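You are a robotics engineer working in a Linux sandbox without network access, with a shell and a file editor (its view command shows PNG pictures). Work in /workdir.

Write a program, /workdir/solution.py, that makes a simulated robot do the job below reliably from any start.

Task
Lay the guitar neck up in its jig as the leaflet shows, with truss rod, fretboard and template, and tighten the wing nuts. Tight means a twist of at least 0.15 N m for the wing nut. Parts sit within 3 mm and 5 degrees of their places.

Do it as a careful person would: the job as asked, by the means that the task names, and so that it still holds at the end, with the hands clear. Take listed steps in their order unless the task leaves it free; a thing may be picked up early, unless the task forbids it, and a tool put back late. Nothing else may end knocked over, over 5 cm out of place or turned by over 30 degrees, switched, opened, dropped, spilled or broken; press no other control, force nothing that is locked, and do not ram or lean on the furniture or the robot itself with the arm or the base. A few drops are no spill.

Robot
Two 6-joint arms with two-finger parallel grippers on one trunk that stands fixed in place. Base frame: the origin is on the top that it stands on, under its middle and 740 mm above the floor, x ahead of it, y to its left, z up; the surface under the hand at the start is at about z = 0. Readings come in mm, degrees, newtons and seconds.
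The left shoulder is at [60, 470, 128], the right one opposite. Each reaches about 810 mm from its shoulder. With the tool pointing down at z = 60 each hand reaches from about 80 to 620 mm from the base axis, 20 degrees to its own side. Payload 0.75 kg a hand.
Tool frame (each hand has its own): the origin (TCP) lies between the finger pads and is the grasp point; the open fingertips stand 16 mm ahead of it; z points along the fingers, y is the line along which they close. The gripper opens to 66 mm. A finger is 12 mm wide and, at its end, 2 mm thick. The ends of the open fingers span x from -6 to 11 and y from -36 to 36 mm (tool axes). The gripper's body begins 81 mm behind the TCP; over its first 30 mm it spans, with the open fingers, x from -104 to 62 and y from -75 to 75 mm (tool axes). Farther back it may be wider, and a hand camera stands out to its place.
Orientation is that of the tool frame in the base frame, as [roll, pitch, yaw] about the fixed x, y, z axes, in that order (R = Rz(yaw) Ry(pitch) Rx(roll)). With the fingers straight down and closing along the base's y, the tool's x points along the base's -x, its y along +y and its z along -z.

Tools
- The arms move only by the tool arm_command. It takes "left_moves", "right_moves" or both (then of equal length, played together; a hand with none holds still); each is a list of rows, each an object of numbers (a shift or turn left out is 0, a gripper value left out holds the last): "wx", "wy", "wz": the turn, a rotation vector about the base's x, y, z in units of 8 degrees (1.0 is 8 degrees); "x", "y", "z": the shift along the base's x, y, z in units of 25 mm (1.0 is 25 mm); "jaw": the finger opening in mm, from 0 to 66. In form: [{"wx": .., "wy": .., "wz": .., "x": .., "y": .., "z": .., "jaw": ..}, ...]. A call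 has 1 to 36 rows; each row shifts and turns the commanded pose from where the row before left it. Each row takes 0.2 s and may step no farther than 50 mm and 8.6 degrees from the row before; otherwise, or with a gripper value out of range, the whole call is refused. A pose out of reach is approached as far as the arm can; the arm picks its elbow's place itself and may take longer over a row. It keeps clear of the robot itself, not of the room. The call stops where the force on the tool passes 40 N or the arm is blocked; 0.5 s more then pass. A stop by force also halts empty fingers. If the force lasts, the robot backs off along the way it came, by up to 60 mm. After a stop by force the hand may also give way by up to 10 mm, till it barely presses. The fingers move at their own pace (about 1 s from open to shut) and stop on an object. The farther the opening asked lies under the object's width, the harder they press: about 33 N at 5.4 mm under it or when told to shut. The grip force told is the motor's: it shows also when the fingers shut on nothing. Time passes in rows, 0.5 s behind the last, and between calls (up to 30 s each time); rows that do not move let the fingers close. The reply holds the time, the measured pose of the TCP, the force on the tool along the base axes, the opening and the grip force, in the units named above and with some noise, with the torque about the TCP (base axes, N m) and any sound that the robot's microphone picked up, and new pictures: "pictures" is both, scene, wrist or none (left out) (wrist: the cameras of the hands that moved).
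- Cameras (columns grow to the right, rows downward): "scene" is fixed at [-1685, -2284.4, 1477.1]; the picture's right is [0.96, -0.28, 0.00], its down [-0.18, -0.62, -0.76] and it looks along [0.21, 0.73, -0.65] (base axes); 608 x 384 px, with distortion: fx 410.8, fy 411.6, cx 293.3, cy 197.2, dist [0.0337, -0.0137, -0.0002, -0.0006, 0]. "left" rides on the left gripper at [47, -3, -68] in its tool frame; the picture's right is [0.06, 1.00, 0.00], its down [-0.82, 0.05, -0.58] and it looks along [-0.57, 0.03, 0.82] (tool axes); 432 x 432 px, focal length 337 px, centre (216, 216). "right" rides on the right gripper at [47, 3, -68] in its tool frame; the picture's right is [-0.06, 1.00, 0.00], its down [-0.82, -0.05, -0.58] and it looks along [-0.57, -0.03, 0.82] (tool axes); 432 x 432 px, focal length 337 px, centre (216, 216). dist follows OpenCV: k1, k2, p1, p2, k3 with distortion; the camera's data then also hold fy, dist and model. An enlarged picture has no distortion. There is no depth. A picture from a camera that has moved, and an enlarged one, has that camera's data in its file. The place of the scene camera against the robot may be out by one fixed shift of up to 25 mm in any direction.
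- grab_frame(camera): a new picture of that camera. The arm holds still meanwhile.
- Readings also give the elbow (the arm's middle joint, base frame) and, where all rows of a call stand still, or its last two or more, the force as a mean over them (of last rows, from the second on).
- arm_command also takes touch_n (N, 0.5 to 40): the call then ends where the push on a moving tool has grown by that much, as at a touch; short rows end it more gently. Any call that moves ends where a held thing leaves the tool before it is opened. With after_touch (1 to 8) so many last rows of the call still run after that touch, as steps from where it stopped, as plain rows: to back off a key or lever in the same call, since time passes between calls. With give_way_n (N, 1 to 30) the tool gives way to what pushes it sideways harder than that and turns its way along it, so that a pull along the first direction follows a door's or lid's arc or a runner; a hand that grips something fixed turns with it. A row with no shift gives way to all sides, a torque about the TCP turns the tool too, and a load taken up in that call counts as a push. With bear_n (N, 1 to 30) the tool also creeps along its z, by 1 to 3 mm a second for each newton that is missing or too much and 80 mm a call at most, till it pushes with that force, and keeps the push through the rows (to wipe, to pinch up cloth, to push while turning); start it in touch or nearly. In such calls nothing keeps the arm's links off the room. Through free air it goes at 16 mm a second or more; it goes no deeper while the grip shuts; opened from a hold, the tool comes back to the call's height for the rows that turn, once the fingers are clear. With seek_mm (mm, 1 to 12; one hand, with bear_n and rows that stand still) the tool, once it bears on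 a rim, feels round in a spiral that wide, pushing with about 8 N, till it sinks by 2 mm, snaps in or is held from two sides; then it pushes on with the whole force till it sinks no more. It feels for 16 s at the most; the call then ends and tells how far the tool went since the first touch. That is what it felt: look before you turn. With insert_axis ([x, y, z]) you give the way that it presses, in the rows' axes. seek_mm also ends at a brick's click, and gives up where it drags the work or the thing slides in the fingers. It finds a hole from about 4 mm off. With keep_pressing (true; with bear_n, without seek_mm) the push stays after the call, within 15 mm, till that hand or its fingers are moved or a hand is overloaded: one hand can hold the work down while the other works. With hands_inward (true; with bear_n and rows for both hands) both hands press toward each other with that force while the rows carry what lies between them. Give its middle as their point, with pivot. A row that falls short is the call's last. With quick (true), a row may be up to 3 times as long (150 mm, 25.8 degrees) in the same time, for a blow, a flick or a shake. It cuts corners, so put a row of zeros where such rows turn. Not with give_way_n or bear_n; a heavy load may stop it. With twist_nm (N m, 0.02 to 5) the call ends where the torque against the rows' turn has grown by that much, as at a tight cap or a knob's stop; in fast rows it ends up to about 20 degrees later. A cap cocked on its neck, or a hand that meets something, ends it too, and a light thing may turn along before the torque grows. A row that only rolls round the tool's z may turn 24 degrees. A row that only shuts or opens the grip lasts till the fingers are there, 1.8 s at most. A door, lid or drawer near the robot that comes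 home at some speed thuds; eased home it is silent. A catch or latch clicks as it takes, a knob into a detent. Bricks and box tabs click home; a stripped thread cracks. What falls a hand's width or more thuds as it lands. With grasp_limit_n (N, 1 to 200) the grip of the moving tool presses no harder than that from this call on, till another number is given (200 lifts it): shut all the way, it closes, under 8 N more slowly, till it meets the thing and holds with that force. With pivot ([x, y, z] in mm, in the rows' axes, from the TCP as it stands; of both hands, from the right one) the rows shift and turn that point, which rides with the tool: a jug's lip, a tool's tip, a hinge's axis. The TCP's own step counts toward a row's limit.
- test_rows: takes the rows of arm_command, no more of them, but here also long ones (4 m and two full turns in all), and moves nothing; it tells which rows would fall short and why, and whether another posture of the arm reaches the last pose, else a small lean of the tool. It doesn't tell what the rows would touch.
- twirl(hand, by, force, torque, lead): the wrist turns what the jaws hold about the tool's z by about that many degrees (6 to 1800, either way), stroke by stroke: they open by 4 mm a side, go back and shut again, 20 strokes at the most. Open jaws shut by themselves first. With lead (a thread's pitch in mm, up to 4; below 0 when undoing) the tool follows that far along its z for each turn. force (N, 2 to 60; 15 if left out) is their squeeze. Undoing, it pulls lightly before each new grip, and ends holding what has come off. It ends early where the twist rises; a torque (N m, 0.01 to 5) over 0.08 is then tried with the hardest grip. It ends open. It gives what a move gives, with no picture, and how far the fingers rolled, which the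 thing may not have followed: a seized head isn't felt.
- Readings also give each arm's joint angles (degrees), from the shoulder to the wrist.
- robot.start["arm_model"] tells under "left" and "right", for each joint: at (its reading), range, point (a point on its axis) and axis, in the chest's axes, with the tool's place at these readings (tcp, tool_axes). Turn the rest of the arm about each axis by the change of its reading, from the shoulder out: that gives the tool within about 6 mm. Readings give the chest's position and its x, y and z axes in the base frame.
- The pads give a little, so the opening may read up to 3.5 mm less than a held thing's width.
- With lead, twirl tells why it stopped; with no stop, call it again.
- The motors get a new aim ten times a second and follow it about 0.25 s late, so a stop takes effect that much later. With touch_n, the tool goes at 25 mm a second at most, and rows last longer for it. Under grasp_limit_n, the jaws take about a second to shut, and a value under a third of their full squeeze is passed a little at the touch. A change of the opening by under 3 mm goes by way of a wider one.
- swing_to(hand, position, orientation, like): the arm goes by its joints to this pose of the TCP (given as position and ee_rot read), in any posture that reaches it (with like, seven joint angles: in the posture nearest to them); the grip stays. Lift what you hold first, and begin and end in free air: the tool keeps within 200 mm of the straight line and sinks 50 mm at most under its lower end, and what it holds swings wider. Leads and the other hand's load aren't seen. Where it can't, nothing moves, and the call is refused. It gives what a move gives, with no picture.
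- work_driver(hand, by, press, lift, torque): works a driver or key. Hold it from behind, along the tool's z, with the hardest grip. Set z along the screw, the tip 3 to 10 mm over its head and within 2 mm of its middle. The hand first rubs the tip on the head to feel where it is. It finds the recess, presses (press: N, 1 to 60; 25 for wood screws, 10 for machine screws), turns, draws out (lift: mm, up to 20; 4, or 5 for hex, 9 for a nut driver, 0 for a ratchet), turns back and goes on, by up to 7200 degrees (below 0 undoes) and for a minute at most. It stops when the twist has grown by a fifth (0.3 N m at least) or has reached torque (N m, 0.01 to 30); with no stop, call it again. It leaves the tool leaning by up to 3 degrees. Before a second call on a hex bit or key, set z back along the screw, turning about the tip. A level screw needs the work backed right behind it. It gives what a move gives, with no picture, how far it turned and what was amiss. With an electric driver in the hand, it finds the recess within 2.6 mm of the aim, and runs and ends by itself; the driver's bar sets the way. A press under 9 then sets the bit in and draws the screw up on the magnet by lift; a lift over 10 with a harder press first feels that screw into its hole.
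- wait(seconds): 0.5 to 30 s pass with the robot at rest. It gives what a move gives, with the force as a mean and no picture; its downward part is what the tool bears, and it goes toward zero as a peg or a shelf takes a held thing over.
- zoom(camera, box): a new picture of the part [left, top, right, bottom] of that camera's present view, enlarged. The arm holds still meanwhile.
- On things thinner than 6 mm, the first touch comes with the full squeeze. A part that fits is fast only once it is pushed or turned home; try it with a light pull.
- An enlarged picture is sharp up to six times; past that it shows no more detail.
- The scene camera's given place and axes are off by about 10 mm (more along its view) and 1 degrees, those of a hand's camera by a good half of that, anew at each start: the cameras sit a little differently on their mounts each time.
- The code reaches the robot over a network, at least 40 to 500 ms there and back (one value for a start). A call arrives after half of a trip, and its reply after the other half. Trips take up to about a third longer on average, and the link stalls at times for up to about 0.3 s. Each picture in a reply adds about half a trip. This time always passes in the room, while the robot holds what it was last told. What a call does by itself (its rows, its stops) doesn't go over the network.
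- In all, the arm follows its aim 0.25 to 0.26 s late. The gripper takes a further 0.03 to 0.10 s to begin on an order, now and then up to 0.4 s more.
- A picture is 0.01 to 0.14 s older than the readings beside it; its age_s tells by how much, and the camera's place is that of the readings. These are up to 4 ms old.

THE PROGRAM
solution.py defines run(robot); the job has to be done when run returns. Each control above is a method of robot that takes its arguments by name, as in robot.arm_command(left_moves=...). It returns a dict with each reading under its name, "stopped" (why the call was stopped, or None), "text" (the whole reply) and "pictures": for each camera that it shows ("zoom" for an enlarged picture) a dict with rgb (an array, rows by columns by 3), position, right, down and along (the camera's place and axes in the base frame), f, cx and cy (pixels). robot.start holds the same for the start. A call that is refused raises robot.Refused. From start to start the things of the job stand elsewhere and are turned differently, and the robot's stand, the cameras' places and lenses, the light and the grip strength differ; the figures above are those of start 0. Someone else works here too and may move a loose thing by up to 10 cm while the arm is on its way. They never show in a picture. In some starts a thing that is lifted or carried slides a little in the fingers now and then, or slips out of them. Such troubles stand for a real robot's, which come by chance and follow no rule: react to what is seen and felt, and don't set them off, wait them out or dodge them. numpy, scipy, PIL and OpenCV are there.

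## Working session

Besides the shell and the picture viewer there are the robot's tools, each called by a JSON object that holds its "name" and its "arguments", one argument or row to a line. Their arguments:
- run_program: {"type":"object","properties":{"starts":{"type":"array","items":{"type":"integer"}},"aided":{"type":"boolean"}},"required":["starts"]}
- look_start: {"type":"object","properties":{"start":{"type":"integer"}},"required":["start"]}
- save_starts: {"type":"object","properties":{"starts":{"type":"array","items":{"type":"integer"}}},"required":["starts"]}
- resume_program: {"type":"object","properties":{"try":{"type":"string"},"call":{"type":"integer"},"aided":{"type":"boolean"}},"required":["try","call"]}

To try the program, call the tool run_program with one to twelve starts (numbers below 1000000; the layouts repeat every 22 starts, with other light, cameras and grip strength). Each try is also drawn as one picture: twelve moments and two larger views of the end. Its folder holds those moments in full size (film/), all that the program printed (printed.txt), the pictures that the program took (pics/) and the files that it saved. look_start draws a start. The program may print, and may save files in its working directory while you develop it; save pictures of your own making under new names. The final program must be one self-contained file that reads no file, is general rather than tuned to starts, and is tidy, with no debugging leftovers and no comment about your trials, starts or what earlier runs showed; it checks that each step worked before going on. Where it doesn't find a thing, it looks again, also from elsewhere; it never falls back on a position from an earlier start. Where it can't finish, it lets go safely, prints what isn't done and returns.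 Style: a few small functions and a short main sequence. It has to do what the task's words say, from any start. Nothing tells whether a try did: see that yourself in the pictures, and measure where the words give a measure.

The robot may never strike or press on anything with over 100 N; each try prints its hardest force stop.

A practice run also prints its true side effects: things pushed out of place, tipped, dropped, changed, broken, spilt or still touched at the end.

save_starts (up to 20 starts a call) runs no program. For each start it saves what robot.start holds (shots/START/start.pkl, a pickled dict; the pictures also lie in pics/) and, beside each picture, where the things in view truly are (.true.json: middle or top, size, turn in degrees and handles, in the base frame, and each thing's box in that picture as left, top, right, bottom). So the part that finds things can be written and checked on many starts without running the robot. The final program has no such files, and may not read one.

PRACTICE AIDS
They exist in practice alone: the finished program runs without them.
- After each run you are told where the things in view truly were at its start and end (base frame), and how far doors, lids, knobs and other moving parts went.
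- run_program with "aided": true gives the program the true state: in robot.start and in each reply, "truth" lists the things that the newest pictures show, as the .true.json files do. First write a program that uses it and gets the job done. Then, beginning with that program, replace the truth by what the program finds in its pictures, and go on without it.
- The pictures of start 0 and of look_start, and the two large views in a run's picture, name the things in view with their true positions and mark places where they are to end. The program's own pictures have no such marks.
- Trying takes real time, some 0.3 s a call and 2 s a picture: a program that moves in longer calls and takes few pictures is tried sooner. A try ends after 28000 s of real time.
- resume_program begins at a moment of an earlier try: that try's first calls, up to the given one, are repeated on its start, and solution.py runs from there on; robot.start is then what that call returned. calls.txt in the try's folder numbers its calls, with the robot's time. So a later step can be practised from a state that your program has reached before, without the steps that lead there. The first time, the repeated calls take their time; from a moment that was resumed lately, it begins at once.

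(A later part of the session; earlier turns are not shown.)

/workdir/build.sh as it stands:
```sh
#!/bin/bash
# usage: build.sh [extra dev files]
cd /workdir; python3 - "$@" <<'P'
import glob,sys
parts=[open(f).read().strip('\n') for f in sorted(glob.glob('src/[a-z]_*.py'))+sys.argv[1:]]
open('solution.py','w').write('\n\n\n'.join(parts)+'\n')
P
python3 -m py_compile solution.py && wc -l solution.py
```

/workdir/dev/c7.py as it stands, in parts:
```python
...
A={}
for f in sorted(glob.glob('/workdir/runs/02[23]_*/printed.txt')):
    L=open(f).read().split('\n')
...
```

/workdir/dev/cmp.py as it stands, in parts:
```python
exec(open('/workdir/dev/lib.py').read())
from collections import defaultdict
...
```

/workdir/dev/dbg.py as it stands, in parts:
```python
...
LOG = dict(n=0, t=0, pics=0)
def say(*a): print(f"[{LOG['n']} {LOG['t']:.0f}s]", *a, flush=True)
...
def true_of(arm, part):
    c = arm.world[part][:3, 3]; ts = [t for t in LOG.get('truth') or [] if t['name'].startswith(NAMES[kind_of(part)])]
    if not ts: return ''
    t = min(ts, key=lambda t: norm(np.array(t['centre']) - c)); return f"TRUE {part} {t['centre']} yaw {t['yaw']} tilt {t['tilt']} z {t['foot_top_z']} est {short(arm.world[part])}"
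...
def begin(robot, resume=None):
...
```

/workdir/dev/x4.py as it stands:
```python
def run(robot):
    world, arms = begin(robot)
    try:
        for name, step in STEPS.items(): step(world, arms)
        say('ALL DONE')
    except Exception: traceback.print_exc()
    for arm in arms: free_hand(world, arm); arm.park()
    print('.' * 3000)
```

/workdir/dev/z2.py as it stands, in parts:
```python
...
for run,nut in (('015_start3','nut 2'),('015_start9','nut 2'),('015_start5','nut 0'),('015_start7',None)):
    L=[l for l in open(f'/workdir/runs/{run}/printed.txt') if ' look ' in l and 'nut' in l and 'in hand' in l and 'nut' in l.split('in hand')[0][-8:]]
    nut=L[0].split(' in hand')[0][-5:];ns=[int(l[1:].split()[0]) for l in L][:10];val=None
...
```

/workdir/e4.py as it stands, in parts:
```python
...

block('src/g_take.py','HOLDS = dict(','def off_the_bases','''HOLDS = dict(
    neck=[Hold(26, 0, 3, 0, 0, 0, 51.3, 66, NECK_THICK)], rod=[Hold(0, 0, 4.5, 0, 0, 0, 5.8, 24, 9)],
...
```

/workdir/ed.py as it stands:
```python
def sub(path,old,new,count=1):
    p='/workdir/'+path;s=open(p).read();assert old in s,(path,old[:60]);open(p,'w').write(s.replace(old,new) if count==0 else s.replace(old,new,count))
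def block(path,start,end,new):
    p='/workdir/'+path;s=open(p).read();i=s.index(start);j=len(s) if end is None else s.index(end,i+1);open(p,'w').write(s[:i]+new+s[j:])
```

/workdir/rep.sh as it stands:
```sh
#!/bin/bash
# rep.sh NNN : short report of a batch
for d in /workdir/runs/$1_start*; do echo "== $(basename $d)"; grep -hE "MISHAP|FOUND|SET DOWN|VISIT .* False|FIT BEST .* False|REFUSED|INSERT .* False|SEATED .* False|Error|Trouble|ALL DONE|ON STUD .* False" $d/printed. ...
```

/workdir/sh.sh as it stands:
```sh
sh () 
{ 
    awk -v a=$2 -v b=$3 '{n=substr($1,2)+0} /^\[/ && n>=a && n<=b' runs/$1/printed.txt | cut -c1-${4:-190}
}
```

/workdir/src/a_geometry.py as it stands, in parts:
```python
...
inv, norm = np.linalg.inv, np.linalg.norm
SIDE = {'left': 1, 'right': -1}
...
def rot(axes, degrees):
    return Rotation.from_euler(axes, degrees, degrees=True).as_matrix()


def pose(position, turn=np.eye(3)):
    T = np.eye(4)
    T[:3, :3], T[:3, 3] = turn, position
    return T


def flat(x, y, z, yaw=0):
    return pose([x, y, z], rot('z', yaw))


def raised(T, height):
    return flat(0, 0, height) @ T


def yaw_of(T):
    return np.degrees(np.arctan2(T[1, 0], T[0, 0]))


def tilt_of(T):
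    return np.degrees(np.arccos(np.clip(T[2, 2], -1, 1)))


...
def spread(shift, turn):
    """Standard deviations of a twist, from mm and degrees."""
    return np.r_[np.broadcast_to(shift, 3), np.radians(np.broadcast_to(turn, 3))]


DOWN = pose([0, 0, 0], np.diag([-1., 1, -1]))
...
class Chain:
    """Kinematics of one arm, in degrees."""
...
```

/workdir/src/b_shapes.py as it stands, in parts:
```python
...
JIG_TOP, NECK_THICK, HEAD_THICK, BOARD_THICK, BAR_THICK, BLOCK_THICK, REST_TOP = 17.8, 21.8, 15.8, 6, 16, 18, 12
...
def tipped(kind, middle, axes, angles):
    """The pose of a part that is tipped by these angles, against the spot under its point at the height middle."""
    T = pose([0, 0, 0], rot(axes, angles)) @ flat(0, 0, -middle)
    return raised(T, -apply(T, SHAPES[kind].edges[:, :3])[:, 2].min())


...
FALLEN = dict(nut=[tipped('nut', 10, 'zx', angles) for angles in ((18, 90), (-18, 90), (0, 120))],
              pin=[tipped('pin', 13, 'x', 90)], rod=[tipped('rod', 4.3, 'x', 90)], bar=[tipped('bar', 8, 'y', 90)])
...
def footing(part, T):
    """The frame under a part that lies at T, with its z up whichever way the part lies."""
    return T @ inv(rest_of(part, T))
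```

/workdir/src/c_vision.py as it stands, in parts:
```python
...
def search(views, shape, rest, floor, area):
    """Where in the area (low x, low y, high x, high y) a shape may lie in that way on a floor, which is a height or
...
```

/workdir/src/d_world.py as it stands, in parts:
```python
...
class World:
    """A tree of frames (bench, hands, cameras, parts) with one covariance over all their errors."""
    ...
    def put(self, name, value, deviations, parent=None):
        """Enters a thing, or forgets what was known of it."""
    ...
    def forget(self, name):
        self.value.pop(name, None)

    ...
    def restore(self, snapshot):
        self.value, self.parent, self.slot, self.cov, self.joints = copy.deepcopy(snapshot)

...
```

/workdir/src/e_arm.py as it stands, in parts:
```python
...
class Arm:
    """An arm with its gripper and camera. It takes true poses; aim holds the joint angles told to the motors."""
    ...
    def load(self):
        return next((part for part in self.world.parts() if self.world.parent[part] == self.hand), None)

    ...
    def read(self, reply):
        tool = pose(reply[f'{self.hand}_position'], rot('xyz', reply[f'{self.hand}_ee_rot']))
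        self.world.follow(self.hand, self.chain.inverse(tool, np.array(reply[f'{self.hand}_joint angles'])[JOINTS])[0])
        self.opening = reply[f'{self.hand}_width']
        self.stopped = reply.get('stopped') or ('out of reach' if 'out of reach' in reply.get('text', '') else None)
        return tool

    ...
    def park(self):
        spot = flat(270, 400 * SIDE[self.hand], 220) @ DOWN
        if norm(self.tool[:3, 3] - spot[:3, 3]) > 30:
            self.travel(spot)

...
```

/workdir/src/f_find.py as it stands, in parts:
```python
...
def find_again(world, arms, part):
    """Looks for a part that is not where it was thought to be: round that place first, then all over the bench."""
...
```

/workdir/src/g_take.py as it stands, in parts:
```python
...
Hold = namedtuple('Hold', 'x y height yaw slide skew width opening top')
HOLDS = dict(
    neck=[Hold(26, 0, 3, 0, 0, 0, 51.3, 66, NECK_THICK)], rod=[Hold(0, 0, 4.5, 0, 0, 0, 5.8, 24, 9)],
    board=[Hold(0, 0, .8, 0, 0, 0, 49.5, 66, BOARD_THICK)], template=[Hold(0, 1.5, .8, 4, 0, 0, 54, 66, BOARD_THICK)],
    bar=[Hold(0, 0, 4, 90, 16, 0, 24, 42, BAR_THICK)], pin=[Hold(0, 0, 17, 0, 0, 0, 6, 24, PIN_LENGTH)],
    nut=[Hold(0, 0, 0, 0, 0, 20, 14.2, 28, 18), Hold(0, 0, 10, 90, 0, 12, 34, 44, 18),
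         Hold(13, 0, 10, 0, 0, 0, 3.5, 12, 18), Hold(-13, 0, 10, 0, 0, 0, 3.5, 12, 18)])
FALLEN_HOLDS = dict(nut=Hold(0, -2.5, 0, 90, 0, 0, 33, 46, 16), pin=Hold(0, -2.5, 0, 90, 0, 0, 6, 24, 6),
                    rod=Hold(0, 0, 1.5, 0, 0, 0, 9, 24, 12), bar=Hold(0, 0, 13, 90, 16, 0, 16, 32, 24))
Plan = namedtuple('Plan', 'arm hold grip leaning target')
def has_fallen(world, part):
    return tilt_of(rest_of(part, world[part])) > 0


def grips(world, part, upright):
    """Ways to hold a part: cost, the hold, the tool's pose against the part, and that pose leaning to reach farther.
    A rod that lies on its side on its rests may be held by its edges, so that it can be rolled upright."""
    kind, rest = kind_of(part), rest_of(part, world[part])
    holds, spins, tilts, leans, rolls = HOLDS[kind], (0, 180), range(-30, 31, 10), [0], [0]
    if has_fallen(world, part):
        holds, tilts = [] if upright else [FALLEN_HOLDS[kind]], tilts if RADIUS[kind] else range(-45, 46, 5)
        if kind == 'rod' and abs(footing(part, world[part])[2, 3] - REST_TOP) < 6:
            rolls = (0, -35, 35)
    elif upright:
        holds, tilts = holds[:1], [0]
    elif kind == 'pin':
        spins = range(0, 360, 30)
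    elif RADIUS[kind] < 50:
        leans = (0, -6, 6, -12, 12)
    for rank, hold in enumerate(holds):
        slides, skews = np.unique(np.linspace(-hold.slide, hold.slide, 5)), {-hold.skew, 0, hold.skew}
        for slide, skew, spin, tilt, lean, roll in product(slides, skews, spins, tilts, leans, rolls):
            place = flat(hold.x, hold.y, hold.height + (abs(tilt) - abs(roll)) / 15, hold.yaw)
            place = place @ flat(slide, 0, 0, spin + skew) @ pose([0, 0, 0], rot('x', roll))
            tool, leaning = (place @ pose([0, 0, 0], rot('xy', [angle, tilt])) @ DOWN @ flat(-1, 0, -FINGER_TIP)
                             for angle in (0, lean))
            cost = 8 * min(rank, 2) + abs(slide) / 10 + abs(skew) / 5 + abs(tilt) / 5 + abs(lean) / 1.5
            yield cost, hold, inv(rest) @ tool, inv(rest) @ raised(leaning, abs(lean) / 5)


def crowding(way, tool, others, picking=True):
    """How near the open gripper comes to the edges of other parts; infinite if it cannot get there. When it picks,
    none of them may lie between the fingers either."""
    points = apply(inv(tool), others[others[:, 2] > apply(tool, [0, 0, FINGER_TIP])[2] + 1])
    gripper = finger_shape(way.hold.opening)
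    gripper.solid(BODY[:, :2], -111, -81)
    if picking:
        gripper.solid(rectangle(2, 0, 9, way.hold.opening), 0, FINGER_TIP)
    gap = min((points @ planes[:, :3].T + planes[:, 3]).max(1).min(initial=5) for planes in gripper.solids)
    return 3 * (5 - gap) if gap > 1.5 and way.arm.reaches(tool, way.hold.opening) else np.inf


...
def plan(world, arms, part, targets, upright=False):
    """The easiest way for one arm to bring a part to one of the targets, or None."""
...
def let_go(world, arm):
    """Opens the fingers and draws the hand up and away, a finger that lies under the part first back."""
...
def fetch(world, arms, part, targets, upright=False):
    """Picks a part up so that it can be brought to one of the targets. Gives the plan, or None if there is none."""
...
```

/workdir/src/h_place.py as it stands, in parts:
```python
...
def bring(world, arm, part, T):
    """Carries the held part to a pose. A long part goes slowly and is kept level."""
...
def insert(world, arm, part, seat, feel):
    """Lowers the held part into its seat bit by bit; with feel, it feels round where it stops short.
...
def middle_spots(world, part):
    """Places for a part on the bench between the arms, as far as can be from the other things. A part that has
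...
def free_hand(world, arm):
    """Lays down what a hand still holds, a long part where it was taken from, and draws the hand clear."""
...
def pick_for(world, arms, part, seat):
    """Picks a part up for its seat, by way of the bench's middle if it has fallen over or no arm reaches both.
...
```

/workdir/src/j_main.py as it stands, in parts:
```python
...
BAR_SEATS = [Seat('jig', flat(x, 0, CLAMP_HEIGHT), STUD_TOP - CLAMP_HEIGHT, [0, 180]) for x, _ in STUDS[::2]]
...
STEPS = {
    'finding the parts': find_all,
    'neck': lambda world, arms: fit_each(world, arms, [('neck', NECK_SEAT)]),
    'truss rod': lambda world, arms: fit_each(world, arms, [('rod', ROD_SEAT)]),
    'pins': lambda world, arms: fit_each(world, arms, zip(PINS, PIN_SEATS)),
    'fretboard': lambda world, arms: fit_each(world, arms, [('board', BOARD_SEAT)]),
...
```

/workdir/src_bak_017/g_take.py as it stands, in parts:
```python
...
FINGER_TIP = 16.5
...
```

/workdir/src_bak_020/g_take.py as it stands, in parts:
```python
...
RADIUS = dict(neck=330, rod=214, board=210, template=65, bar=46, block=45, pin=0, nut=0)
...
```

```bash
cd /workdir && cat > dev/p4.py <<'E'
exec(open('/workdir/dev/lib.py').read())
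import re
class R: pass
def cp(run,tag):
    n=re.search(r'\[(\d+) \d+s\] CHECKPOINT '+tag,open(f'/workdir/runs/{run}/printed.txt').read())[1]
    snap,st,states,log,homes=pickle.load(open(f'/workdir/runs/{run}/cp_{n}.pkl','rb'));r=R();r.start=st
    ch={h:Chain(st,h) for h in SIDE};w=World(ch,{h:ch[h].home for h in SIDE});arms=[Arm(r,w,h) for h in SIDE];w.restore(snap);w.homes=homes
    for a,s in zip(arms,states): a.__dict__.update(s)
    return w,arms
def show(w,part,p):
    if p is None: return 'None'
    a,b=w[part]@p.leaning,p.target@p.grip
    return f"{p.arm.hand[0]} pick lean{np.degrees(np.arcsin(a[2,1])):.0f} tilt{np.degrees(np.arcsin(a[2,0])):.0f} put lean{np.degrees(np.arcsin(b[2,1])):.0f} res{tilt_of(p.target):.0f}@{p.target[0,3]:.0f}"
if len(sys.argv)==1:
  for d in sorted(glob.glob('/workdir/runs/02[23]_*')):
    run=d.split('/')[-1]
    try: w,arms=cp(run,'neck')
    except Exception as e: continue
    home=w['rod'];w.homes['rod']=[home];out=[];t=time.time()
    for T in (home@FALLEN['rod'][0],flat(0,0,-12)@flat(-250,0,0)@home@FALLEN['rod'][0],w['neck']@flat(-90,12,22)@FALLEN['rod'][0]):
        w.put('rod',T,spread(1,1));out.append(show(w,'rod',plan(w,arms,'rod',middle_spots(w,'rod'))))
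    w.forget('rod')
    for yaw in (0,50,100):
        w.put('bar 0',flat(*w['bar 0'][:2,3],0,yaw)@FALLEN['bar'][0],spread(1,1));out.append(show(w,'bar 0',plan(w,arms,'bar 0',middle_spots(w,'bar 0'))))
    print(run,home[:2,3].round(),w['jig'][:2,3].round(),' | '.join(out),f'{time.time()-t:.0f}s')
E
OMP_NUM_THREADS=1 python3 dev/p4.py
```

```text
022_start1 [471. 302.] [363. 115.] l pick lean-35 tilt8 put lean33 res158@200 | l pick lean0 tilt-0 put lean0 res90@475 | l pick lean0 tilt-0 put lean0 res90@475 | r pick lean0 tilt-20 put lean-48 res42@200 | l pick lean0 tilt-20 put lean48 res42@200 | r pick lean0 tilt-20 put lean48 res42@200 5s
022_start12 [466. 122.] [365. -36.] l pick lean-0 tilt0 put lean-0 res90@470 | l pick lean-0 tilt0 put lean-0 res90@470 | l pick lean0 tilt-0 put lean-0 res90@470 | None | r pick lean0 tilt-20 put lean48 res42@200 | r pick lean0 tilt-20 put lean48 res42@200 5s
022_start19 [429. 132.] [321. -37.] l pick lean35 tilt0 put lean-33 res22@170 | l pick lean-0 tilt0 put lean-0 res90@433 | l pick lean-0 tilt0 put lean-0 res90@433 | r pick lean0 tilt0 put lean48 res42@170 | r pick lean0 tilt0 put lean48 res42@170 | r pick lean0 tilt0 put lean48 res42@170 10s
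022_start21 [458.  65.] [368. -81.] l pick lean0 tilt0 put lean0 res90@462 | l pick lean0 tilt0 put lean0 res90@462 | l pick lean0 tilt-0 put lean0 res90@462 | r pick lean0 tilt0 put lean-48 res42@200 | r pick lean0 tilt0 put lean-48 res42@200 | r pick lean0 tilt0 put lean48 res42@200 9s
023_start12 [466. 122.] [366. -36.] l pick lean-0 tilt0 put lean-0 res90@470 | l pick lean-0 tilt0 put lean-0 res90@470 | l pick lean0 tilt-0 put lean-0 res90@470 | r pick lean0 tilt0 put lean-48 res42@200 | r pick lean0 tilt0 put lean-48 res42@200 | r pick lean0 tilt0 put lean48 res42@200 10s
023_start13 [470. 341.] [364. 161.] l pick lean35 tilt-0 put lean-33 res22@200 | l pick lean0 tilt10 put lean0 res90@474 | l pick lean0 tilt0 put lean0 res90@474 | l pick lean0 tilt-10 put lean48 res42@200 | l pick lean0 tilt-10 put lean48 res42@200 | l pick lean0 tilt-10 put lean48 res42@200 5s
023_start14 [456. 229.] [365.  67.] l pick lean35 tilt8 put lean-33 res158@200 | l pick lean-0 tilt-0 put lean-0 res90@460 | l pick lean0 tilt-0 put lean-0 res90@460 | r pick lean0 tilt-10 put lean-48 res42@200 | r pick lean0 tilt10 put lean-48 res42@200 | r pick lean0 tilt-20 put lean48 res42@200 6s
023_start15 [470. 189.] [371.  15.] l pick lean35 tilt8 put lean-33 res158@215 | l pick lean-0 tilt0 put lean-0 res90@474 | l pick lean-0 tilt-0 put lean-0 res90@474 | r pick lean0 tilt0 put lean-48 res42@215 | r pick lean0 tilt0 put lean-48 res42@215 | r pick lean0 tilt0 put lean48 res42@215 10s
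023_start17 [468. 130.] [370. -35.] l pick lean-0 tilt0 put lean-0 res90@472 | l pick lean-0 tilt0 put lean-0 res90@472 | l pick lean0 tilt-0 put lean-0 res90@472 | r pick lean0 tilt0 put lean-48 res42@215 | r pick lean0 tilt0 put lean-48 res42@215 | r pick lean0 tilt0 put lean48 res42@215 8s
023_start20 [425.  92.] [326. -80.] l pick lean35 tilt8 put lean-33 res158@170 | l pick lean-0 tilt-0 put lean-0 res90@430 | l pick lean0 tilt-0 put lean-0 res90@430 | r pick lean0 tilt0 put lean48 res42@170 | r pick lean0 tilt0 put lean48 res42@170 | r pick lean0 tilt0 put lean48 res42@170 8s
023_start9 [476. 149.] [370. -35.] l pick lean0 tilt0 put lean0 res90@481 | l pick lean0 tilt0 put lean0 res90@481 | l pick lean-0 tilt0 put lean0 res90@481 | r pick lean0 tilt0 put lean-48 res42@215 | r pick lean0 tilt0 put lean-48 res42@215 | r pick lean0 tilt0 put lean48 res42@215 10s
```

```bash
cd /workdir && cat > /tmp/e.py <<'E'
import sys; sys.path.insert(0,'/workdir')
from ed import *
G='src/g_take.py'
sub(G,"rod=Hold(0, 0, 1.5, 0, 0, 0, 9, 24, 12)","rod=Hold(0, 0, 1.5, 0, 20, 0, 9, 20, 12)")
block(G,"    holds, spins, tilts, leans, rolls =","def crowding(",'''    holds, spins, tilts, leans, rolls = HOLDS[kind], (0, 180), range(-30, 31, 10), [0], [0]
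    if has_fallen(world, part):
        holds, tilts = [] if upright else [FALLEN_HOLDS[kind]], tilts if RADIUS[kind] else range(-45, 46, 5)
        if kind == 'rod' and abs(footing(part, world[part])[2, 3] - REST_TOP) < 6:
            rolls = (0, -35, 35)
    elif upright:
        holds, tilts = holds[:1], [0]
    elif kind == 'pin':
        spins = range(0, 360, 30)
    if kind == 'bar' or holds is HOLDS['nut']:
        leans = (0, -6, 6, -12, 12)
    for rank, hold in enumerate(holds):
        slides, skews = np.unique(np.linspace(-hold.slide, hold.slide, 5)), {-hold.skew, 0, hold.skew}
        for slide, skew, spin, tilt, lean, roll in product(slides, skews, spins, tilts, leans, rolls):
            place = flat(hold.x, hold.y, hold.height + abs(tilt) / 15, hold.yaw) @ flat(slide, 0, 0, spin + skew)
            place = place @ pose([0, 0, 3], rot('x', roll)) @ flat(0, 0, -3)
            tool, leaning = (place @ pose([0, 0, 0], rot('xy', [angle, tilt])) @ DOWN @ flat(-1, 0, -FINGER_TIP)
                             for angle in (0, lean))
            cost = 8 * min(rank, 2) + abs(slide) / 10 + abs(skew) / 5 + abs(tilt) / 5 + abs(lean) / 1.5
            yield cost, hold, inv(rest) @ tool, inv(rest) @ raised(leaning, abs(lean) / 5)


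''')
E
python3 /tmp/e.py; OMP_NUM_THREADS=1 python3 dev/p4.py | cut -c1-230
```

```text
022_start1 [471. 302.] [363. 115.] l pick lean-35 tilt-0 put lean33 res158@200 | l pick lean0 tilt-0 put lean0 res90@475 | l pick lean0 tilt-0 put lean0 res90@475 | r pick lean0 tilt-20 put lean-48 res42@200 | l pick lean0 tilt-20
022_start12 [466. 122.] [365. -36.] l pick lean35 tilt0 put lean-33 res22@185 | l pick lean-0 tilt0 put lean-0 res90@470 | l pick lean0 tilt-0 put lean-0 res90@470 | r pick lean12 tilt0 put lean48 res42@200 | r pick lean0 tilt-20 
022_start19 [429. 132.] [321. -37.] l pick lean35 tilt0 put lean-33 res22@170 | l pick lean-0 tilt0 put lean-0 res90@433 | l pick lean-0 tilt0 put lean-0 res90@433 | r pick lean0 tilt0 put lean48 res42@170 | r pick lean0 tilt0 put
022_start21 [458.  65.] [368. -81.] l pick lean35 tilt8 put lean-33 res22@200 | l pick lean0 tilt0 put lean0 res90@462 | l pick lean0 tilt-0 put lean0 res90@462 | r pick lean0 tilt0 put lean-48 res42@200 | r pick lean0 tilt0 put l
023_start12 [466. 122.] [366. -36.] l pick lean35 tilt0 put lean-33 res22@185 | l pick lean-0 tilt0 put lean-0 res90@470 | l pick lean0 tilt-0 put lean-0 res90@470 | r pick lean0 tilt0 put lean-48 res42@200 | r pick lean0 tilt0 pu
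023_start13 [470. 341.] [364. 161.] l pick lean-35 tilt0 put lean33 res22@200 | l pick lean0 tilt10 put lean0 res90@474 | l pick lean0 tilt0 put lean0 res90@474 | l pick lean0 tilt-10 put lean48 res42@200 | l pick lean0 tilt-10 pu
023_start14 [456. 229.] [365.  67.] l pick lean-35 tilt-0 put lean33 res158@200 | l pick lean-0 tilt-0 put lean-0 res90@460 | l pick lean0 tilt-0 put lean-0 res90@460 | r pick lean0 tilt-10 put lean-48 res42@200 | r pick lean0 til
023_start15 [470. 189.] [371.  15.] l pick lean-35 tilt-8 put lean33 res158@215 | l pick lean-0 tilt0 put lean-0 res90@474 | l pick lean-0 tilt-0 put lean-0 res90@474 | r pick lean0 tilt0 put lean-48 res42@215 | r pick lean0 tilt0
023_start17 [468. 130.] [370. -35.] l pick lean35 tilt0 put lean-33 res22@170 | l pick lean-0 tilt0 put lean-0 res90@472 | l pick lean0 tilt-0 put lean-0 res90@472 | r pick lean0 tilt0 put lean-48 res42@215 | r pick lean0 tilt0 pu
023_start20 [425.  92.] [326. -80.] l pick lean-35 tilt-16 put lean33 res158@170 | l pick lean-0 tilt-0 put lean-0 res90@430 | l pick lean0 tilt-0 put lean-0 res90@430 | r pick lean0 tilt0 put lean48 res42@170 | r pick lean0 tilt0
023_start9 [476. 149.] [370. -35.] l pick lean35 tilt0 put lean-33 res22@200 | l pick lean0 tilt0 put lean0 res90@481 | l pick lean-0 tilt0 put lean0 res90@481 | r pick lean0 tilt0 put lean-48 res42@215 | r pick lean0 tilt0 put le
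```

```bash
cd /workdir && cat dev/x6.py dev/x7.py dev/x3.py | head -70; grep CHECKPOINT runs/023_start17/printed.txt; sed -n 100,112p runs/023_start17/calls.txt | cut -c1-200; . ./sh.sh; sh 023_start17 98 108
```

```text
def run(robot):
    world, arms = begin(robot); rnd = np.random.default_rng(int(abs(robot.start['left_position'][0]) * 100)); arm = arms[0]
    arm.travel(flat(300, 400, 200) @ DOWN)
    for jaw in (66, 24):
        arm.set_jaw(jaw)
        for az in (-90, -60, 10):
          for spin in (0, 45, 90, 135, -90):
            for away in (0, 15, 30):
              res = []
              for z in (16.5, 30):
                R = rot('z', az) @ rot('y', away) @ rot('z', spin) @ DOWN[:3, :3]
                rs = [260] + list(range(200, 80, -5))
                Ts = [pose([*(arm.shoulder[:2] + r * np.array([np.cos(np.radians(az)), np.sin(np.radians(az))])), z], R) for r in rs]
                q, miss = arm.chain.inverse(Ts[0])
                if miss > .1 or abs(q[5]) > 172: continue
                path = [arm.chain.forward(a)[0] for a in np.linspace(arm.aim, q, 7)] + Ts[1:]
                try: r = robot.test_rows(left_moves=[row_between(a, b) for a, b in zip(path, path[1:])])['text']
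                except robot.Refused as e: r = str(e)
                res.append(r[:230].replace('\n', ' '))
              print(jaw, az, spin, away, res)
def run(robot):
    world, arms = begin(robot)
    rng = np.random.default_rng(int(abs(robot.start['left_position'][0]) * 100))
    try:
        find_all(world, arms)
        fit_in(world, arms, 'neck', NECK_SEAT)
    except Exception: traceback.print_exc(); return
    for k, part in enumerate(['pin 0', 'nut 0', 'pin 1', 'nut 1', 'nut 2', 'nut 3', 'bar 0', 'bar 1', 'template', 'rod', 'board']):
        try:
            kind = kind_of(part); src = world[part]; side = np.sign(src[1, 3]); jig = world['jig']
            over = rng.random() < .5 or kind in ('rod', 'board')
            spot = flat(jig[0, 3] + rng.uniform(-45, 45), np.clip(src[1, 3], -200, 300) + rng.uniform(-40, 40), 0, yaw_of(src) + rng.uniform(-8, 8)) if over else flat(rng.uniform(200, 250), side * rng.uniform(40, 260), 0, yaw_of(src))
            h = rng.choice([85, 125]) if over else rng.choice([35, 125])
            way = fetch(world, arms, part, [raised(spot, 30) @ flat(0, 0, 0, a) for a in ([0] if RADIUS[kind] > 100 else range(0, 360, 60))])
            if way is None: continue
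            arm = way.arm
            bring(world, arm, part, raised(way.target, h - 30))
            at = world[part]; world.attach(part, None)
            d = rng.uniform(-30, 30, 2) * (h > 100) + .5
            arm.send(arm.straight(arm.tool, flat(*d, 0) @ arm.tool, arm.aim), jaw=66)
            say('DROP', part, short(at), 'over' if over else 'bench', d)
            world.put(part, flat(0, 0, -900), spread(1, 1))
            view = arm.viewpoint(np.r_[at[:2, 3], 0], 360); arm.travel(view); world.see(arm.look()); n0 = LOG['n']
            ts = [t for t in LOG.get('truth') or [] if t['name'].startswith(NAMES[kind])]
            if not ts: say('NOT IN VIEW'); continue
            t = min(ts, key=lambda t: norm(np.array(t['centre'][:2]) - at[:2, 3])); say('LANDED', part, n0, t)
            c = np.array(t['centre'], float)
            for slant in (4, 34):
                view = arm.viewpoint(c, 170 + RADIUS[kind], slant)
                if view is not None and arm.travel(view):
                    world.see(arm.look())
                    if RADIUS[kind] == 0: world.see(arm.look(c, 60))
                    say('CLOSE', part, LOG['n'], [u for u in LOG['truth'] if u['name'] == t['name'] and norm(u['centre'] - c) < 30])
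        except Exception: traceback.print_exc()
    for arm in arms: arm.park()
def run(robot):
    t = robot.start.get('time') or 600 * ('right' in robot.start['pictures']); print('resumed at', t)
    if t > 500:
        world, arms = begin(robot, '/workdir/runs/013_start2/cp_318.pkl')
        try: fit_nuts(world, arms)
        except Exception: traceback.print_exc()
        clear_hands(world, arms); return
    world, arms = begin(robot, '/workdir/runs/013_start12/cp_217.pkl')
    try: trials(world, arms)
    except Exception: traceback.print_exc()
def err(world, part, seat): return deg(twist_to(world.relative(part, seat.base)[0], seat.pose))
def rosette(arm, top, n=35, first=.3):
    aims = []
    for k, a in enumerate(np.r_[np.linspace(first, top, n - 1), 0]):
        s = a * (-1) ** (k // 2) * (1 if k % 2 else .55); th = k // 2 * 2.4 / 2 * .62
[44 78s] CHECKPOINT survey cpu 28
[93 160s] CHECKPOINT neck cpu 38
100 169.2 s arm_command
101 170.6 s arm_command
102 172.0 s arm_command
103 174.0 s arm_command
104 174.1 s grab_frame
105 177.6 s arm_command
106 178.6 s arm_command
107 180.0 s arm_command
108 182.1 s arm_command
109 183.1 s arm_command
110 184.4 s swing_to
111 184.5 s grab_frame
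112 187.1 s swing_to
[99 167s] look left jig:0.82 rod:0.90 board:0.92 bar 0:1.00
[99 167s]     TRUE rod [465.0, 130.0, 17.0] yaw -90.0 tilt 0 z [12.0, 21.0] est (467.7,131.1,12.0 yaw -90.18 tilt 0.02)
[100 169s] settle left [ 0.02  0.55  1.69 -0.22  0.    0.17] lag [-0.17  0.54 -0.14 -0.36  0.2  -0.29]
[101 171s] lower 7.4 tool [466.17 129.77  32.65] give [-1.45  0.27 -0.69 -0.01  0.2   0.1 ] F [0.8, -0.8, 2.1] M [0.09, 0.05, -0.04] w 23.7
[101 171s] close in True [ 0.25  1.61 -0.34 -0.2  -0.19 -0.16]
[102 172s] jaw 0 tool [465.47 129.67  31.02] give [-2.14  0.17 -2.3   0.07  0.41  0.19] F [1.4, -0.3, 5.5] M [0.24, 0.06, 0.0] w 5.4
[103 174s] lift 45.0 tool [464.54 130.75  70.52] give [ -6.72   1.72 -22.4    1.48   2.15   0.04] F [1.5, -1.4, -4.8] M [-0.04, -0.08, -0.04] w 5.4
[103 174s] TAKEN rod
[104 174s] look left jig:0.60 rod:0.94 board:0.93 rod in hand moved [-0.08 -0.1  -1.43  0.6   1.21 -0.26]
[104 174s]     TRUE rod [462.0, 132.0, 56.0] yaw -90.0 tilt 1 z [50.0, 62.0] est (464.3,132.3,51.2 yaw -89.96 tilt 2.21)
[105 178s] NOTE arm_command stopped in row 11 (left hand): the held thing left the tool; the commanded pose is now the measured one heard: thud / stopped in row 11 (left hand): the held thin
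[105 178s] MISHAP Slipped slips from the fingers in arrive < send < glide < bring < lower_into < fit_in < persist < fit_each < run < <module> < _run_code < _run_m
[106 179s] MISHAP Slipped slips from the fingers in arrive < send < set_jaw < free_hand < persist < fit_each < run < <module> < _run_code < _run_module_as_main
[107 180s] jaw 24 tool [400.62  76.36 136.72] give [ 2.61  0.99  0.42 -0.4  -0.03 -0.  ] F [1.5, -0.7, -0.3] M [0.05, 0.05, 0.08] w 23.7
[108 182s] lift 45.0 tool [406.38  77.24 191.98] give [ 2.14  0.43  3.48 -0.39 -0.27 -0.12] F [-7.2, 8.1, -3.4] M [-0.08, -0.02, 0.01] w 23.7
```

```bash
cd /workdir && cat > dev/x9.py <<'E'
def resume(robot, path):
    now = robot.start
    world, arms = begin(robot, path)
    for arm in arms: arm.read(now); arm.aim, arm.adrift, arm.hold = world.joints[arm.hand] - arm.lag, True, HOLDS['rod'][0]
    return world, arms
def run(robot):
    world, arms = resume(robot, '/workdir/runs/023_start17/cp_93.pkl'); LOG['n'] = 109
    try:
        world.homes['rod'] = [world['rod']]
        find_again(world, arms, 'rod')
        STEPS['truss rod'](world, arms)
        STEPS['pins'](world, arms)
    except Exception: traceback.print_exc()
    try:
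        part = 'bar 0'
        for k in range(3):
            spots = middle_spots(world, part)
            way = fetch(world, arms, part, [raised(s, 22) @ tipped('bar', 0, 'y', 55) for s in spots]); arm = way.arm
            bring(world, arm, part, way.target); let_go(world, arm)
            world.put(part, flat(*way.target[:2, 3], 0, yaw_of(way.target)), spread(1, 1))
            find_again(world, arms, part)
            if has_fallen(world, part): break
        way, seat = pick_for(world, arms, part, BAR_SEATS[0]); say('PICKED', true_of(way.arm, part))
    except Exception: traceback.print_exc()
    for arm in arms: free_hand(world, arm); arm.park()
    print('.' * 3000)
E
./build.sh dev/dbg.py dev/x4.py && timeout 500 python3 dev/fake.py 1 2>&1 | grep -vE "^\[" | tail; ./build.sh dev/dbg.py dev/x9.py
```

```text
1994 solution.py
..................................................................................................................................................................................................................................................................................................................................................................................................................................................................................................................................................................................................................................................................................................................................................................................................................................................................................................................................................................................................................................................................................................................................................................................................................................................................................................................................................................................................................................................................................................................................................................................................................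......................................................................................................................................................................................................................................................................................................................................................................................................................................................................................................................................................................................................................................................................................................................................................................................................................................................................................................................................................................................................................................................................................................................................................................................................................................................................................................................................................................................................................................................................................................
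2012 solution.py
```

{"name": "resume_program", "arguments": {
  "try": "023_start17",
  "call": 109,
  "aided": true
}}

```text
start 17: the program ran to its end; ended at 765 s after 307 calls; force stops 0; side effects: none; picture: runs/024_start17/film.png
truly, at the start (base frame, mm): routed neck blank middle [145.0, -12.0, 13.0], turned 89.0 degrees; truss rod middle [465.0, 130.0, 17.0], turned -90.0 degrees; drilled fretboard middle [528.0, 130.0, 15.0], turned -90.0 degrees; peghead template middle [509.0, -342.0, 15.0], turned -111.0 degrees; clamp bar middle [508.0, -157.0, 8.0], turned -95.0 degrees; clamp bar middle [260.0, -146.0, 8.0], turned 178.0 degrees; wing nut middle [608.0, 231.0, 9.0], turned 64.0 degrees; fretboard rest middle [503.0, 130.0, 6.0], turned -90.0 degrees; template rest middle [511.0, -341.0, 6.0], turned -111.0 degrees; pin block middle [335.0, -457.0, 9.0], turned -113.0 degrees; leaflet middle [692.0, -30.0, 133.0], turned -90.0 degrees
truly, at the end (base frame, mm): routed neck blank middle [368.0, -37.0, 31.0], turned -90.0 degrees; drilled fretboard middle [528.0, 130.0, 15.0], turned -90.0 degrees; peghead template middle [509.0, -342.0, 15.0], turned -111.0 degrees; clamp bar middle [198.0, -3.0, 8.0], turned 60.0 degrees; clamp bar middle [260.0, -146.0, 8.0], turned 178.0 degrees; pin block middle [333.0, -456.0, 9.0], turned -112.0 degrees; upper cross brace middle [368.0, 505.0, 8.0], turned 0.0 degrees; lower cross brace middle [368.0, 555.0, 8.0], turned 0.0 degrees; template rest middle [511.0, -341.0, 6.0], turned -111.0 degrees
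................................................................................................................................................................................................................................................................................................................................................................................................................................................................................................................................................................................................................................................................................................................................................................................................................................................................................................................................................................................................................................................................................................................................................................................................................................................................................................................................................................................................................................................................................................................................................................................................................................................................................................................................................................................................................................................................................................................................................................................................................................................................................................................................................................................................................................................................................................................................................................................................................................................................................................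...................................................................................................
```

```bash
cd /workdir; ./rep.sh 024; . ./sh.sh; sh 024_start17 109 200 210
```

```text
== 024_start17
[120 213s] FOUND AGAIN rod (464.0,130.5,10.6 yaw -89.91 tilt 90.20) TRUE rod [456.0, 131.0, 17.0] yaw -89.0 tilt 0 z [12.0, 21.0]
[145 265s] SET DOWN rod (462.5,128.8,16.2 yaw 89.46 tilt 90.00)
[146 265s] MISHAP Mishap does not stay where it is put in pick_for
[157 296s] FOUND AGAIN rod (467.8,149.0,14.2 yaw 89.58 tilt 0.60) TRUE rod [466.0, 149.0, 17.0] yaw 90.0 tilt 0 z [12.0, 21.0]
[214 392s] SET DOWN pin 0 (197.9,-0.7,0.0 yaw 0.15 tilt 0.00)
[281 490s] INSERT pin 1 False [-0.21 -1.18  6.76  0.07  0.06  0.02]
[332 579s] FOUND AGAIN bar 0 (210.5,2.8,-0.5 yaw -0.40 tilt 0.37) TRUE bar 0 [209.0, 2.0, 8.0] yaw 0.0 tilt 0 z [0.0, 16.0]
[363 650s] FOUND AGAIN bar 0 (214.1,-8.4,-0.4 yaw 93.67 tilt 0.66) TRUE bar 0 [213.0, -10.0, 8.0] yaw 94.0 tilt 0 z [0.0, 16.0]
[392 723s] FOUND AGAIN bar 0 (197.9,-21.1,-0.3 yaw 89.34 tilt 0.95) TRUE bar 0 [197.0, -22.0, 8.0] yaw 89.0 tilt 0 z [0.0, 16.0]
[415 763s] SET DOWN bar 0 (197.4,0.2,0.0 yaw 60.03 tilt 0.00)
[111 184s] look left jig:0.93 neck:1.00 board:0.93 template:1.00 bar 0:1.00
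[113 186s] look left jig:0.66 neck:1.00 board:0.88
[116 190s] look right jig:0.60 neck:1.00 board:0.79 bar 0:1.00
[116 190s] search 0.96:463,131,-90 0.75:463,107,-90 0.74:463,51,91 0.69:459,152,91 0.67:463,82,-88 0.65:459,173,91
[116 190s] search 0.98:456,131,-90 0.75:456,107,-90 0.74:456,54,91 0.69:456,156,91 0.68:459,177,91 0.66:459,82,-90
[116 190s] search 0.95:452,128,-90 0.76:452,103,-90 0.74:452,54,91 0.71:452,149,91 0.68:452,173,91 0.64:452,75,-90
[116 190s] search 0.80:449,96,-90 0.76:445,128,-90 0.74:449,54,91 0.72:449,163,91 0.57:449,30,-90 0.56:449,184,91
[116 190s] search 0.78:445,93,-90 0.73:445,114,-90 0.73:445,54,91 0.71:445,156,91 0.56:442,-30,89 0.56:445,30,-90
[116 190s] guesses rod (455.6,131.4,14.0 yaw -90.22 tilt 0.00) (455.5,107.4,14.0 yaw 89.78 tilt 0.00) (452.1,127.9,28.0 yaw -90.22 tilt 0.00) (452.0,103.9,28.0 yaw 89.78 tilt 0.00) (462.6,131.4,0.0 yaw -90.22 t
[116 190s] FIT BEST rod True
[119 213s] relook left jig:0.66 neck:1.00 board:0.96 bar 0:1.00
[120 213s] FIT BEST rod True
[120 213s] FOUND AGAIN rod (464.0,130.5,10.6 yaw -89.91 tilt 90.20) TRUE rod [456.0, 131.0, 17.0] yaw -89.0 tilt 0 z [12.0, 21.0] est (464.0,130.5,10.6 yaw -89.91 tilt 90.20)
[120 213s] plan rod (464.0,130.5,10.6 yaw -89.91 tilt 90.20) ('left', 9, '(-23.9,11.6,-3.2 yaw -171.78 tilt 124.39)', '(170.0,0.0,9.0 yaw 90.00 tilt 158.00)')
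[122 219s] look left jig:0.59 neck:0.91 rod:0.57 board:1.00
[122 219s] look left jig:0.59 neck:0.91 rod:0.78 board:1.00
[122 219s]     TRUE rod [456.0, 131.0, 17.0] yaw -89.0 tilt 0 z [12.0, 21.0] est (460.3,142.9,8.0 yaw -89.27 tilt 90.01)
[122 219s] plan rod (460.3,142.9,8.0 yaw -89.27 tilt 90.01) ('left', 9, '(-1.0,13.8,4.3 yaw 180.00 tilt 90.00)', '(463.8,129.9,16.2 yaw 89.79 tilt 90.00)')
[124 223s] look left jig:0.63 neck:1.00 rod:0.85 board:0.85
[124 223s]     TRUE rod [456.0, 131.0, 17.0] yaw -89.0 tilt 0 z [12.0, 21.0] est (464.2,141.6,10.2 yaw -89.72 tilt 89.92)
[125 226s] jaw 20 tool [454.66 145.37 132.59] give [ -0.29  -1.06 -15.83   0.93   1.23  -0.16] F [7.2, -5.7, -0.3] M [-0.08, -0.02, -0.06] w 20.3
[127 227s] look left jig:0.93 neck:1.00 rod:0.59 board:0.81
[127 227s] look left jig:0.93 neck:1.00 rod:0.77 board:0.81
[127 227s]     TRUE rod [456.0, 131.0, 17.0] yaw -89.0 tilt 0 z [12.0, 21.0] est (463.9,137.5,13.5 yaw -89.71 tilt 89.85)
[129 232s] settle left [-0.03 -0.72  1.07  0.25  0.06 -0.12] lag [-0.28  0.3   0.47 -0.03 -0.2  -0.29]
[130 233s] lower 14.0 tool [459.69 139.15  28.52] give [0.23 0.03 0.59 0.01 0.18 0.24] F [0.9, -0.4, 2.3] M [0.08, 0.05, 0.01] w 20.3
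[130 233s] close in True [ 0.51 -0.03  1.28  0.17 -0.19  0.21]
[131 235s] jaw 0 tool [459.47 139.04  27.02] give [ 0.05 -0.08 -0.91  0.01  0.18  0.24] F [-1.2, 0.9, 4.5] M [0.0, 0.08, -0.11] w 5.5
[132 237s] lift 45.0 tool [460.49 138.71  67.57] give [ -4.9    0.34 -21.17   1.76   2.28  -0.18] F [0.9, -0.4, -4.6] M [-0.08, -0.06, -0.04] w 5.5
[132 237s] TAKEN rod
[133 237s] look left jig:0.93 neck:0.63 rod:0.87 board:0.81 rod in hand moved [-8.5  -0.73  9.72  2.13 -3.96  0.09]
[133 237s]     TRUE rod [458.0, 130.0, 57.0] yaw -89.0 tilt 1 z [50.0, 64.0] est (465.2,145.6,42.9 yaw -89.64 tilt 91.20)
[136 252s] look left jig:0.70 neck:1.00 rod:1.00 board:0.85 rod in hand moved [-3.72 -0.45  6.32 -0.55  0.8  -0.36]
[136 252s]     TRUE rod [460.0, 143.0, 134.0] yaw 90.0 tilt 4 z [114.0, 154.0] est (457.1,125.6,112.1 yaw 90.38 tilt 90.68)
[138 254s] look left jig:0.76 rod:1.00 board:0.89 rod in hand moved [-1.45 -0.22  4.19 -0.2   0.83  0.04]
[138 254s]     TRUE rod [467.0, 149.0, 76.0] yaw 90.0 tilt 3 z [60.0, 92.0] est (464.2,130.4,50.0 yaw 89.96 tilt 90.12)
[139 256s] settle left [-0.3  -0.02 -1.47 -0.08 -0.22  0.08] lag [-0.34  0.45 -0.08  0.04  0.42 -0.47]
[140 258s] lower 15.5 tool [467.34 140.26  46.65] give [-1.51 -0.07 -2.43 -0.    0.   -0.  ] F [0.9, -0.2, 1.1] M [0.07, 0.04, -0.06] w 5.5
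[141 259s] lower 3.0 tool [467.51 139.83  42.74] give [-1.28 -0.49 -3.33  0.09  0.11 -0.  ] F [-0.1, 0.2, 0.8] M [0.03, 0.0, -0.06] w 5.5
[142 260s] lower 3.0 tool [467.78 139.28  39.33] give [-0.96 -1.02 -3.73  0.09  0.11 -0.  ] F [-0.2, -0.6, 1.6] M [0.05, 0.04, -0.05] w 5.5
[143 262s] jaw 20 tool [466.72 140.42  38.02] give [-2.05  0.08 -5.05  0.46  0.53  0.  ] F [-4.6, 4.5, -0.1] M [-0.07, -0.02, -0.05] w 20.3
[144 264s] lift 45.0 tool [468.71 139.68  78.06] give [ -3.46  -0.07 -21.79   1.41   1.63   0.52] F [1.0, 0.4, -2.8] M [-0.07, -0.04, 0.09] w 20.3
[145 265s] SET DOWN rod (462.5,128.8,16.2 yaw 89.46 tilt 90.00) wanted (463.8,129.9,16.2 yaw 89.79 tilt 90.00)
[146 265s] look left jig:0.81 neck:1.00 rod:0.10 board:0.96 bar 0:0.84
[146 265s] look left jig:0.81 neck:1.00 rod:0.42 board:0.96 bar 0:0.84
[146 265s]     TRUE rod [466.0, 149.0, 17.0] yaw 90.0 tilt 0 z [12.0, 21.0] est (462.5,128.8,16.2 yaw 89.46 tilt 90.00)
[146 265s] MISHAP Mishap does not stay where it is put in pick_for < fit_in < persist < fit_each < run < <module> < _run_code < _run_module_as_main
[148 268s] look left jig:0.60 neck:1.00 board:0.92 bar 0:1.00
[151 273s] look right jig:0.79 neck:1.00 board:0.72 bar 0:1.00
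[154 277s] look left jig:0.44 neck:1.00 board:0.82
[154 277s] search 0.96:471,155,89 0.78:471,183,91 0.69:471,130,-90 0.69:471,57,89 0.68:471,218,89 0.64:471,106,-90
[154 277s] search 0.95:468,148,89 0.82:468,176,91 0.69:468,123,-90 0.69:468,200,89 0.66:468,53,91 0.64:468,225,89
[154 277s] search 0.95:461,144,89 0.75:464,172,91 0.71:461,53,89 0.70:461,116,-90 0.66:461,92,-90 0.65:464,193,89
[154 277s] search 0.98:457,141,89 0.78:457,165,91 0.73:457,53,89 0.69:457,186,89 0.69:457,116,-90 0.64:457,211,89
[154 277s] search 0.90:454,137,89 0.73:454,158,89 0.70:450,50,89 0.70:454,183,89 0.66:454,204,89 0.63:454,225,89
[154 277s] guesses rod (457.0,140.8,42.0 yaw 88.58 tilt 0.00) (460.5,144.3,28.0 yaw 88.58 tilt 0.00) (467.5,147.8,14.0 yaw 88.58 tilt 0.00) (457.6,164.8,42.0 yaw -91.42 tilt 0.00) (461.1,168.3,28.0 yaw -91.42 t
[154 277s] FIT BEST rod True
[156 296s] relook left jig:0.46 neck:1.00 board:0.92
[157 296s] FIT BEST rod True
[157 296s] FOUND AGAIN rod (467.8,149.0,14.2 yaw 89.58 tilt 0.60) TRUE rod [466.0, 149.0, 17.0] yaw 90.0 tilt 0 z [12.0, 21.0] est (467.8,149.0,14.2 yaw 89.58 tilt 0.60)
[157 296s] plan rod (467.8,149.0,14.2 yaw 89.58 tilt 0.60) ('left', 5.8, '(1.0,0.0,21.0 yaw 0.00 tilt 0.00)', '(370.0,56.5,30.0 yaw -90.35 tilt 0.06)')
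[159 300s] look left jig:0.89 neck:1.00 rod:0.84 board:0.82
[159 300s]     TRUE rod [466.0, 149.0, 17.0] yaw 90.0 tilt 0 z [12.0, 21.0] est (467.8,147.6,12.2 yaw 89.35 tilt 0.18)
[160 302s] jaw 24 tool [467.14 148.08 133.65] give [ -0.29   0.15 -15.92   0.92   1.35   0.08] F [6.0, -5.0, 0.6] M [0.09, 0.04, -0.06] w 24.0
[162 304s] look left jig:1.00 neck:1.00 rod:0.80 board:0.73
[162 304s]     TRUE rod [466.0, 149.0, 17.0] yaw 90.0 tilt 0 z [12.0, 21.0] est (467.8,147.3,12.6 yaw 89.31 tilt 0.29)
[166 311s] settle left [ 0.7   1.2  -1.02 -0.15 -0.03  0.12] lag [-0.28  0.17  0.47 -0.17  0.06 -0.4 ]
[167 313s] lower 10.1 tool [468.34 145.63  33.11] give [ 1.1  -2.07 -0.39  0.17  0.02  0.03] F [0.6, -0.5, 2.1] M [0.09, 0.03, -0.07] w 24.0
[167 313s] close in True [-2.6   0.62 -0.53  0.05  0.22 -0.1 ]
[168 314s] jaw 0 tool [468.42 145.54  32.89] give [ 1.2  -2.17 -0.59  0.07  0.02  0.03] F [1.3, 0.3, 5.3] M [-0.04, 0.02, -0.07] w 5.3
[169 316s] lift 45.0 tool [468.79 145.33  71.62] give [ -5.38   0.21 -23.     1.54   2.18   0.17] F [0.1, -1.4, -5.8] M [-0.08, -0.04, -0.08] w 5.3
[169 316s] TAKEN rod
[170 316s] look left jig:0.81 neck:0.78 rod:0.98 board:0.84 rod in hand moved [ 0.63  0.04 -1.63  0.58  0.87 -0.06]
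[170 316s]     TRUE rod [467.0, 148.0, 56.0] yaw 90.0 tilt 1 z [50.0, 62.0] est (468.7,146.3,52.7 yaw 89.47 tilt 0.71)
[173 330s] look left jig:0.40 neck:1.00 rod:1.00 board:0.46 rod in hand moved [ 0.09 -0.05 -0.05  0.24 -1.59 -0.13]
[173 330s]     TRUE rod [363.0, 54.0, 126.0] yaw -90.0 tilt 0 z [121.0, 132.0] est (364.3,56.1,124.0 yaw -89.99 tilt 1.23)
[175 333s] look left jig:0.91 neck:1.00 rod:1.00 rod in hand moved [ 0.05  0.02 -0.36  0.03  0.66  0.04]
[175 333s]     TRUE rod [368.0, 54.0, 67.0] yaw -90.0 tilt 1 z [60.0, 73.0] est (370.0,56.1,64.3 yaw -90.26 tilt 0.65)
[177 335s] relook right jig:0.78 neck:0.75 board:0.05 template:1.00 bar 0:1.00 bar 1:1.00 rod in hand moved [-0.02  0.    0.    0.    0.    0.  ]
[178 335s] look right jig:0.77 neck:0.85 rod:0.99 board:1.00 bar 0:1.00 rod in hand moved [-1.51 -0.11  2.3  -0.08  0.17 -0.01]
[178 335s]     TRUE rod [368.0, 54.0, 66.0] yaw -90.0 tilt 1 z [59.0, 73.0] est (369.9,54.5,62.0 yaw -90.23 tilt 0.79)
[181 341s] settle left [ 0.28  0.55 -0.86  0.05  0.09  0.18] lag [-0.17  0.46  0.4  -0.13 -0.05 -0.24]
[182 341s] look left jig:0.80 neck:0.34 rod:1.00 rod in hand moved [-0.06 -0.03 -0.17  0.1  -0.    0.  ]
[182 341s]     TRUE rod [368.0, 55.0, 52.0] yaw -90.0 tilt 1 z [46.0, 57.0] est (369.3,56.2,47.3 yaw -90.43 tilt 0.05)
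[183 341s] look right jig:0.90 neck:0.76 rod:1.00 bar 0:1.00 rod in hand moved [-0.13 -0.09  0.46 -0.03 -0.07 -0.02]
[183 341s]     TRUE rod [367.0, 56.0, 51.0] yaw -90.0 tilt 1 z [46.0, 56.0] est (369.2,56.0,46.8 yaw -90.41 tilt 0.10)
[188 351s] settle left [ 0.75 -0.7  -0.24  0.01  0.07  0.11] lag [-0.28  0.45  0.58 -0.09 -0.28 -0.35]
[189 352s] lower 8.2 tool [368.57  59.45  57.06] give [-0.52 -0.03  1.33 -0.   -0.04  0.05] F [1.4, -0.6, 5.1] M [0.19, 0.07, -0.08] w 5.3
[189 352s] INSERT rod True [-0.32 -0.99  6.03  0.06 -0.02 -0.09]
[190 354s] jaw 24 tool [371.72  59.7   57.28] give [ 2.7   0.26  1.55 -0.48 -0.37  0.37] F [2.9, -1.2, 3.8] M [0.05, -0.06, -0.06] w 24.1
[191 356s] lift 45.0 tool [372.5   57.95 102.24] give [ -4.13  -0.32 -16.88   1.64   1.43   0.01] F [-0.6, -0.1, -3.8] M [-0.05, -0.03, -0.06] w 24.5
[194 359s] look left jig:0.59 neck:0.97 rod:0.96 board:0.79 template:0.11 bar 0:0.84
[194 359s]     TRUE rod [368.0, 56.0, 34.0] yaw -90.0 tilt 0 z [30.0, 39.0] est (369.7,56.5,31.0 yaw -90.22 tilt 0.48)
[194 359s] found at rod [-0.03  0.12  0.97 -0.04 -0.47  0.08]
[194 359s] SEATED rod True [ 0.29  0.23  0.05 -0.   -0.02  0.24]
[194 359s] CHECKPOINT rod cpu 62
[194 359s] plan pin 0 (314.1,-448.8,9.0 yaw 67.20 tilt 0.00) None
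[194 359s] plan pin 0 (314.1,-448.8,9.0 yaw 67.20 tilt 0.00) ('right', 6, '(1.0,0.0,33.5 yaw 0.00 tilt 0.00)', '(200.0,0.0,0.0 yaw 0.00 tilt 0.00)')
[197 364s] look right jig:0.77 neck:1.00 rod:1.00 board:0.82 template:1.00 bar 0:0.82 block:1.00 pin 1:1.00
[197 364s]     TRUE block [335.0, -457.0, 9.0] yaw -113.0 tilt 0 z [0.0, 18.0] est (335.6,-456.5,-0.0 yaw 67.14 tilt 0.00)
[198 366s] jaw 24 tool [ 316.   -444.65  152.7 ] give [ 1.95  3.33  2.16  0.15 -0.43 -0.06] F [3.7, 1.1, 1.6] M [-0.06, 0.09, -0.06] w 24.4
[200 368s] look right jig:1.00 neck:1.00 bar 0:1.00 block:1.00 pin 0:1.00 pin 1:0.80
[200 368s]     TRUE block [335.0, -457.0, 9.0] yaw -113.0 tilt 0 z [0.0, 18.0] est (335.7,-456.6,-0.1 yaw 67.12 tilt 0.01)
```

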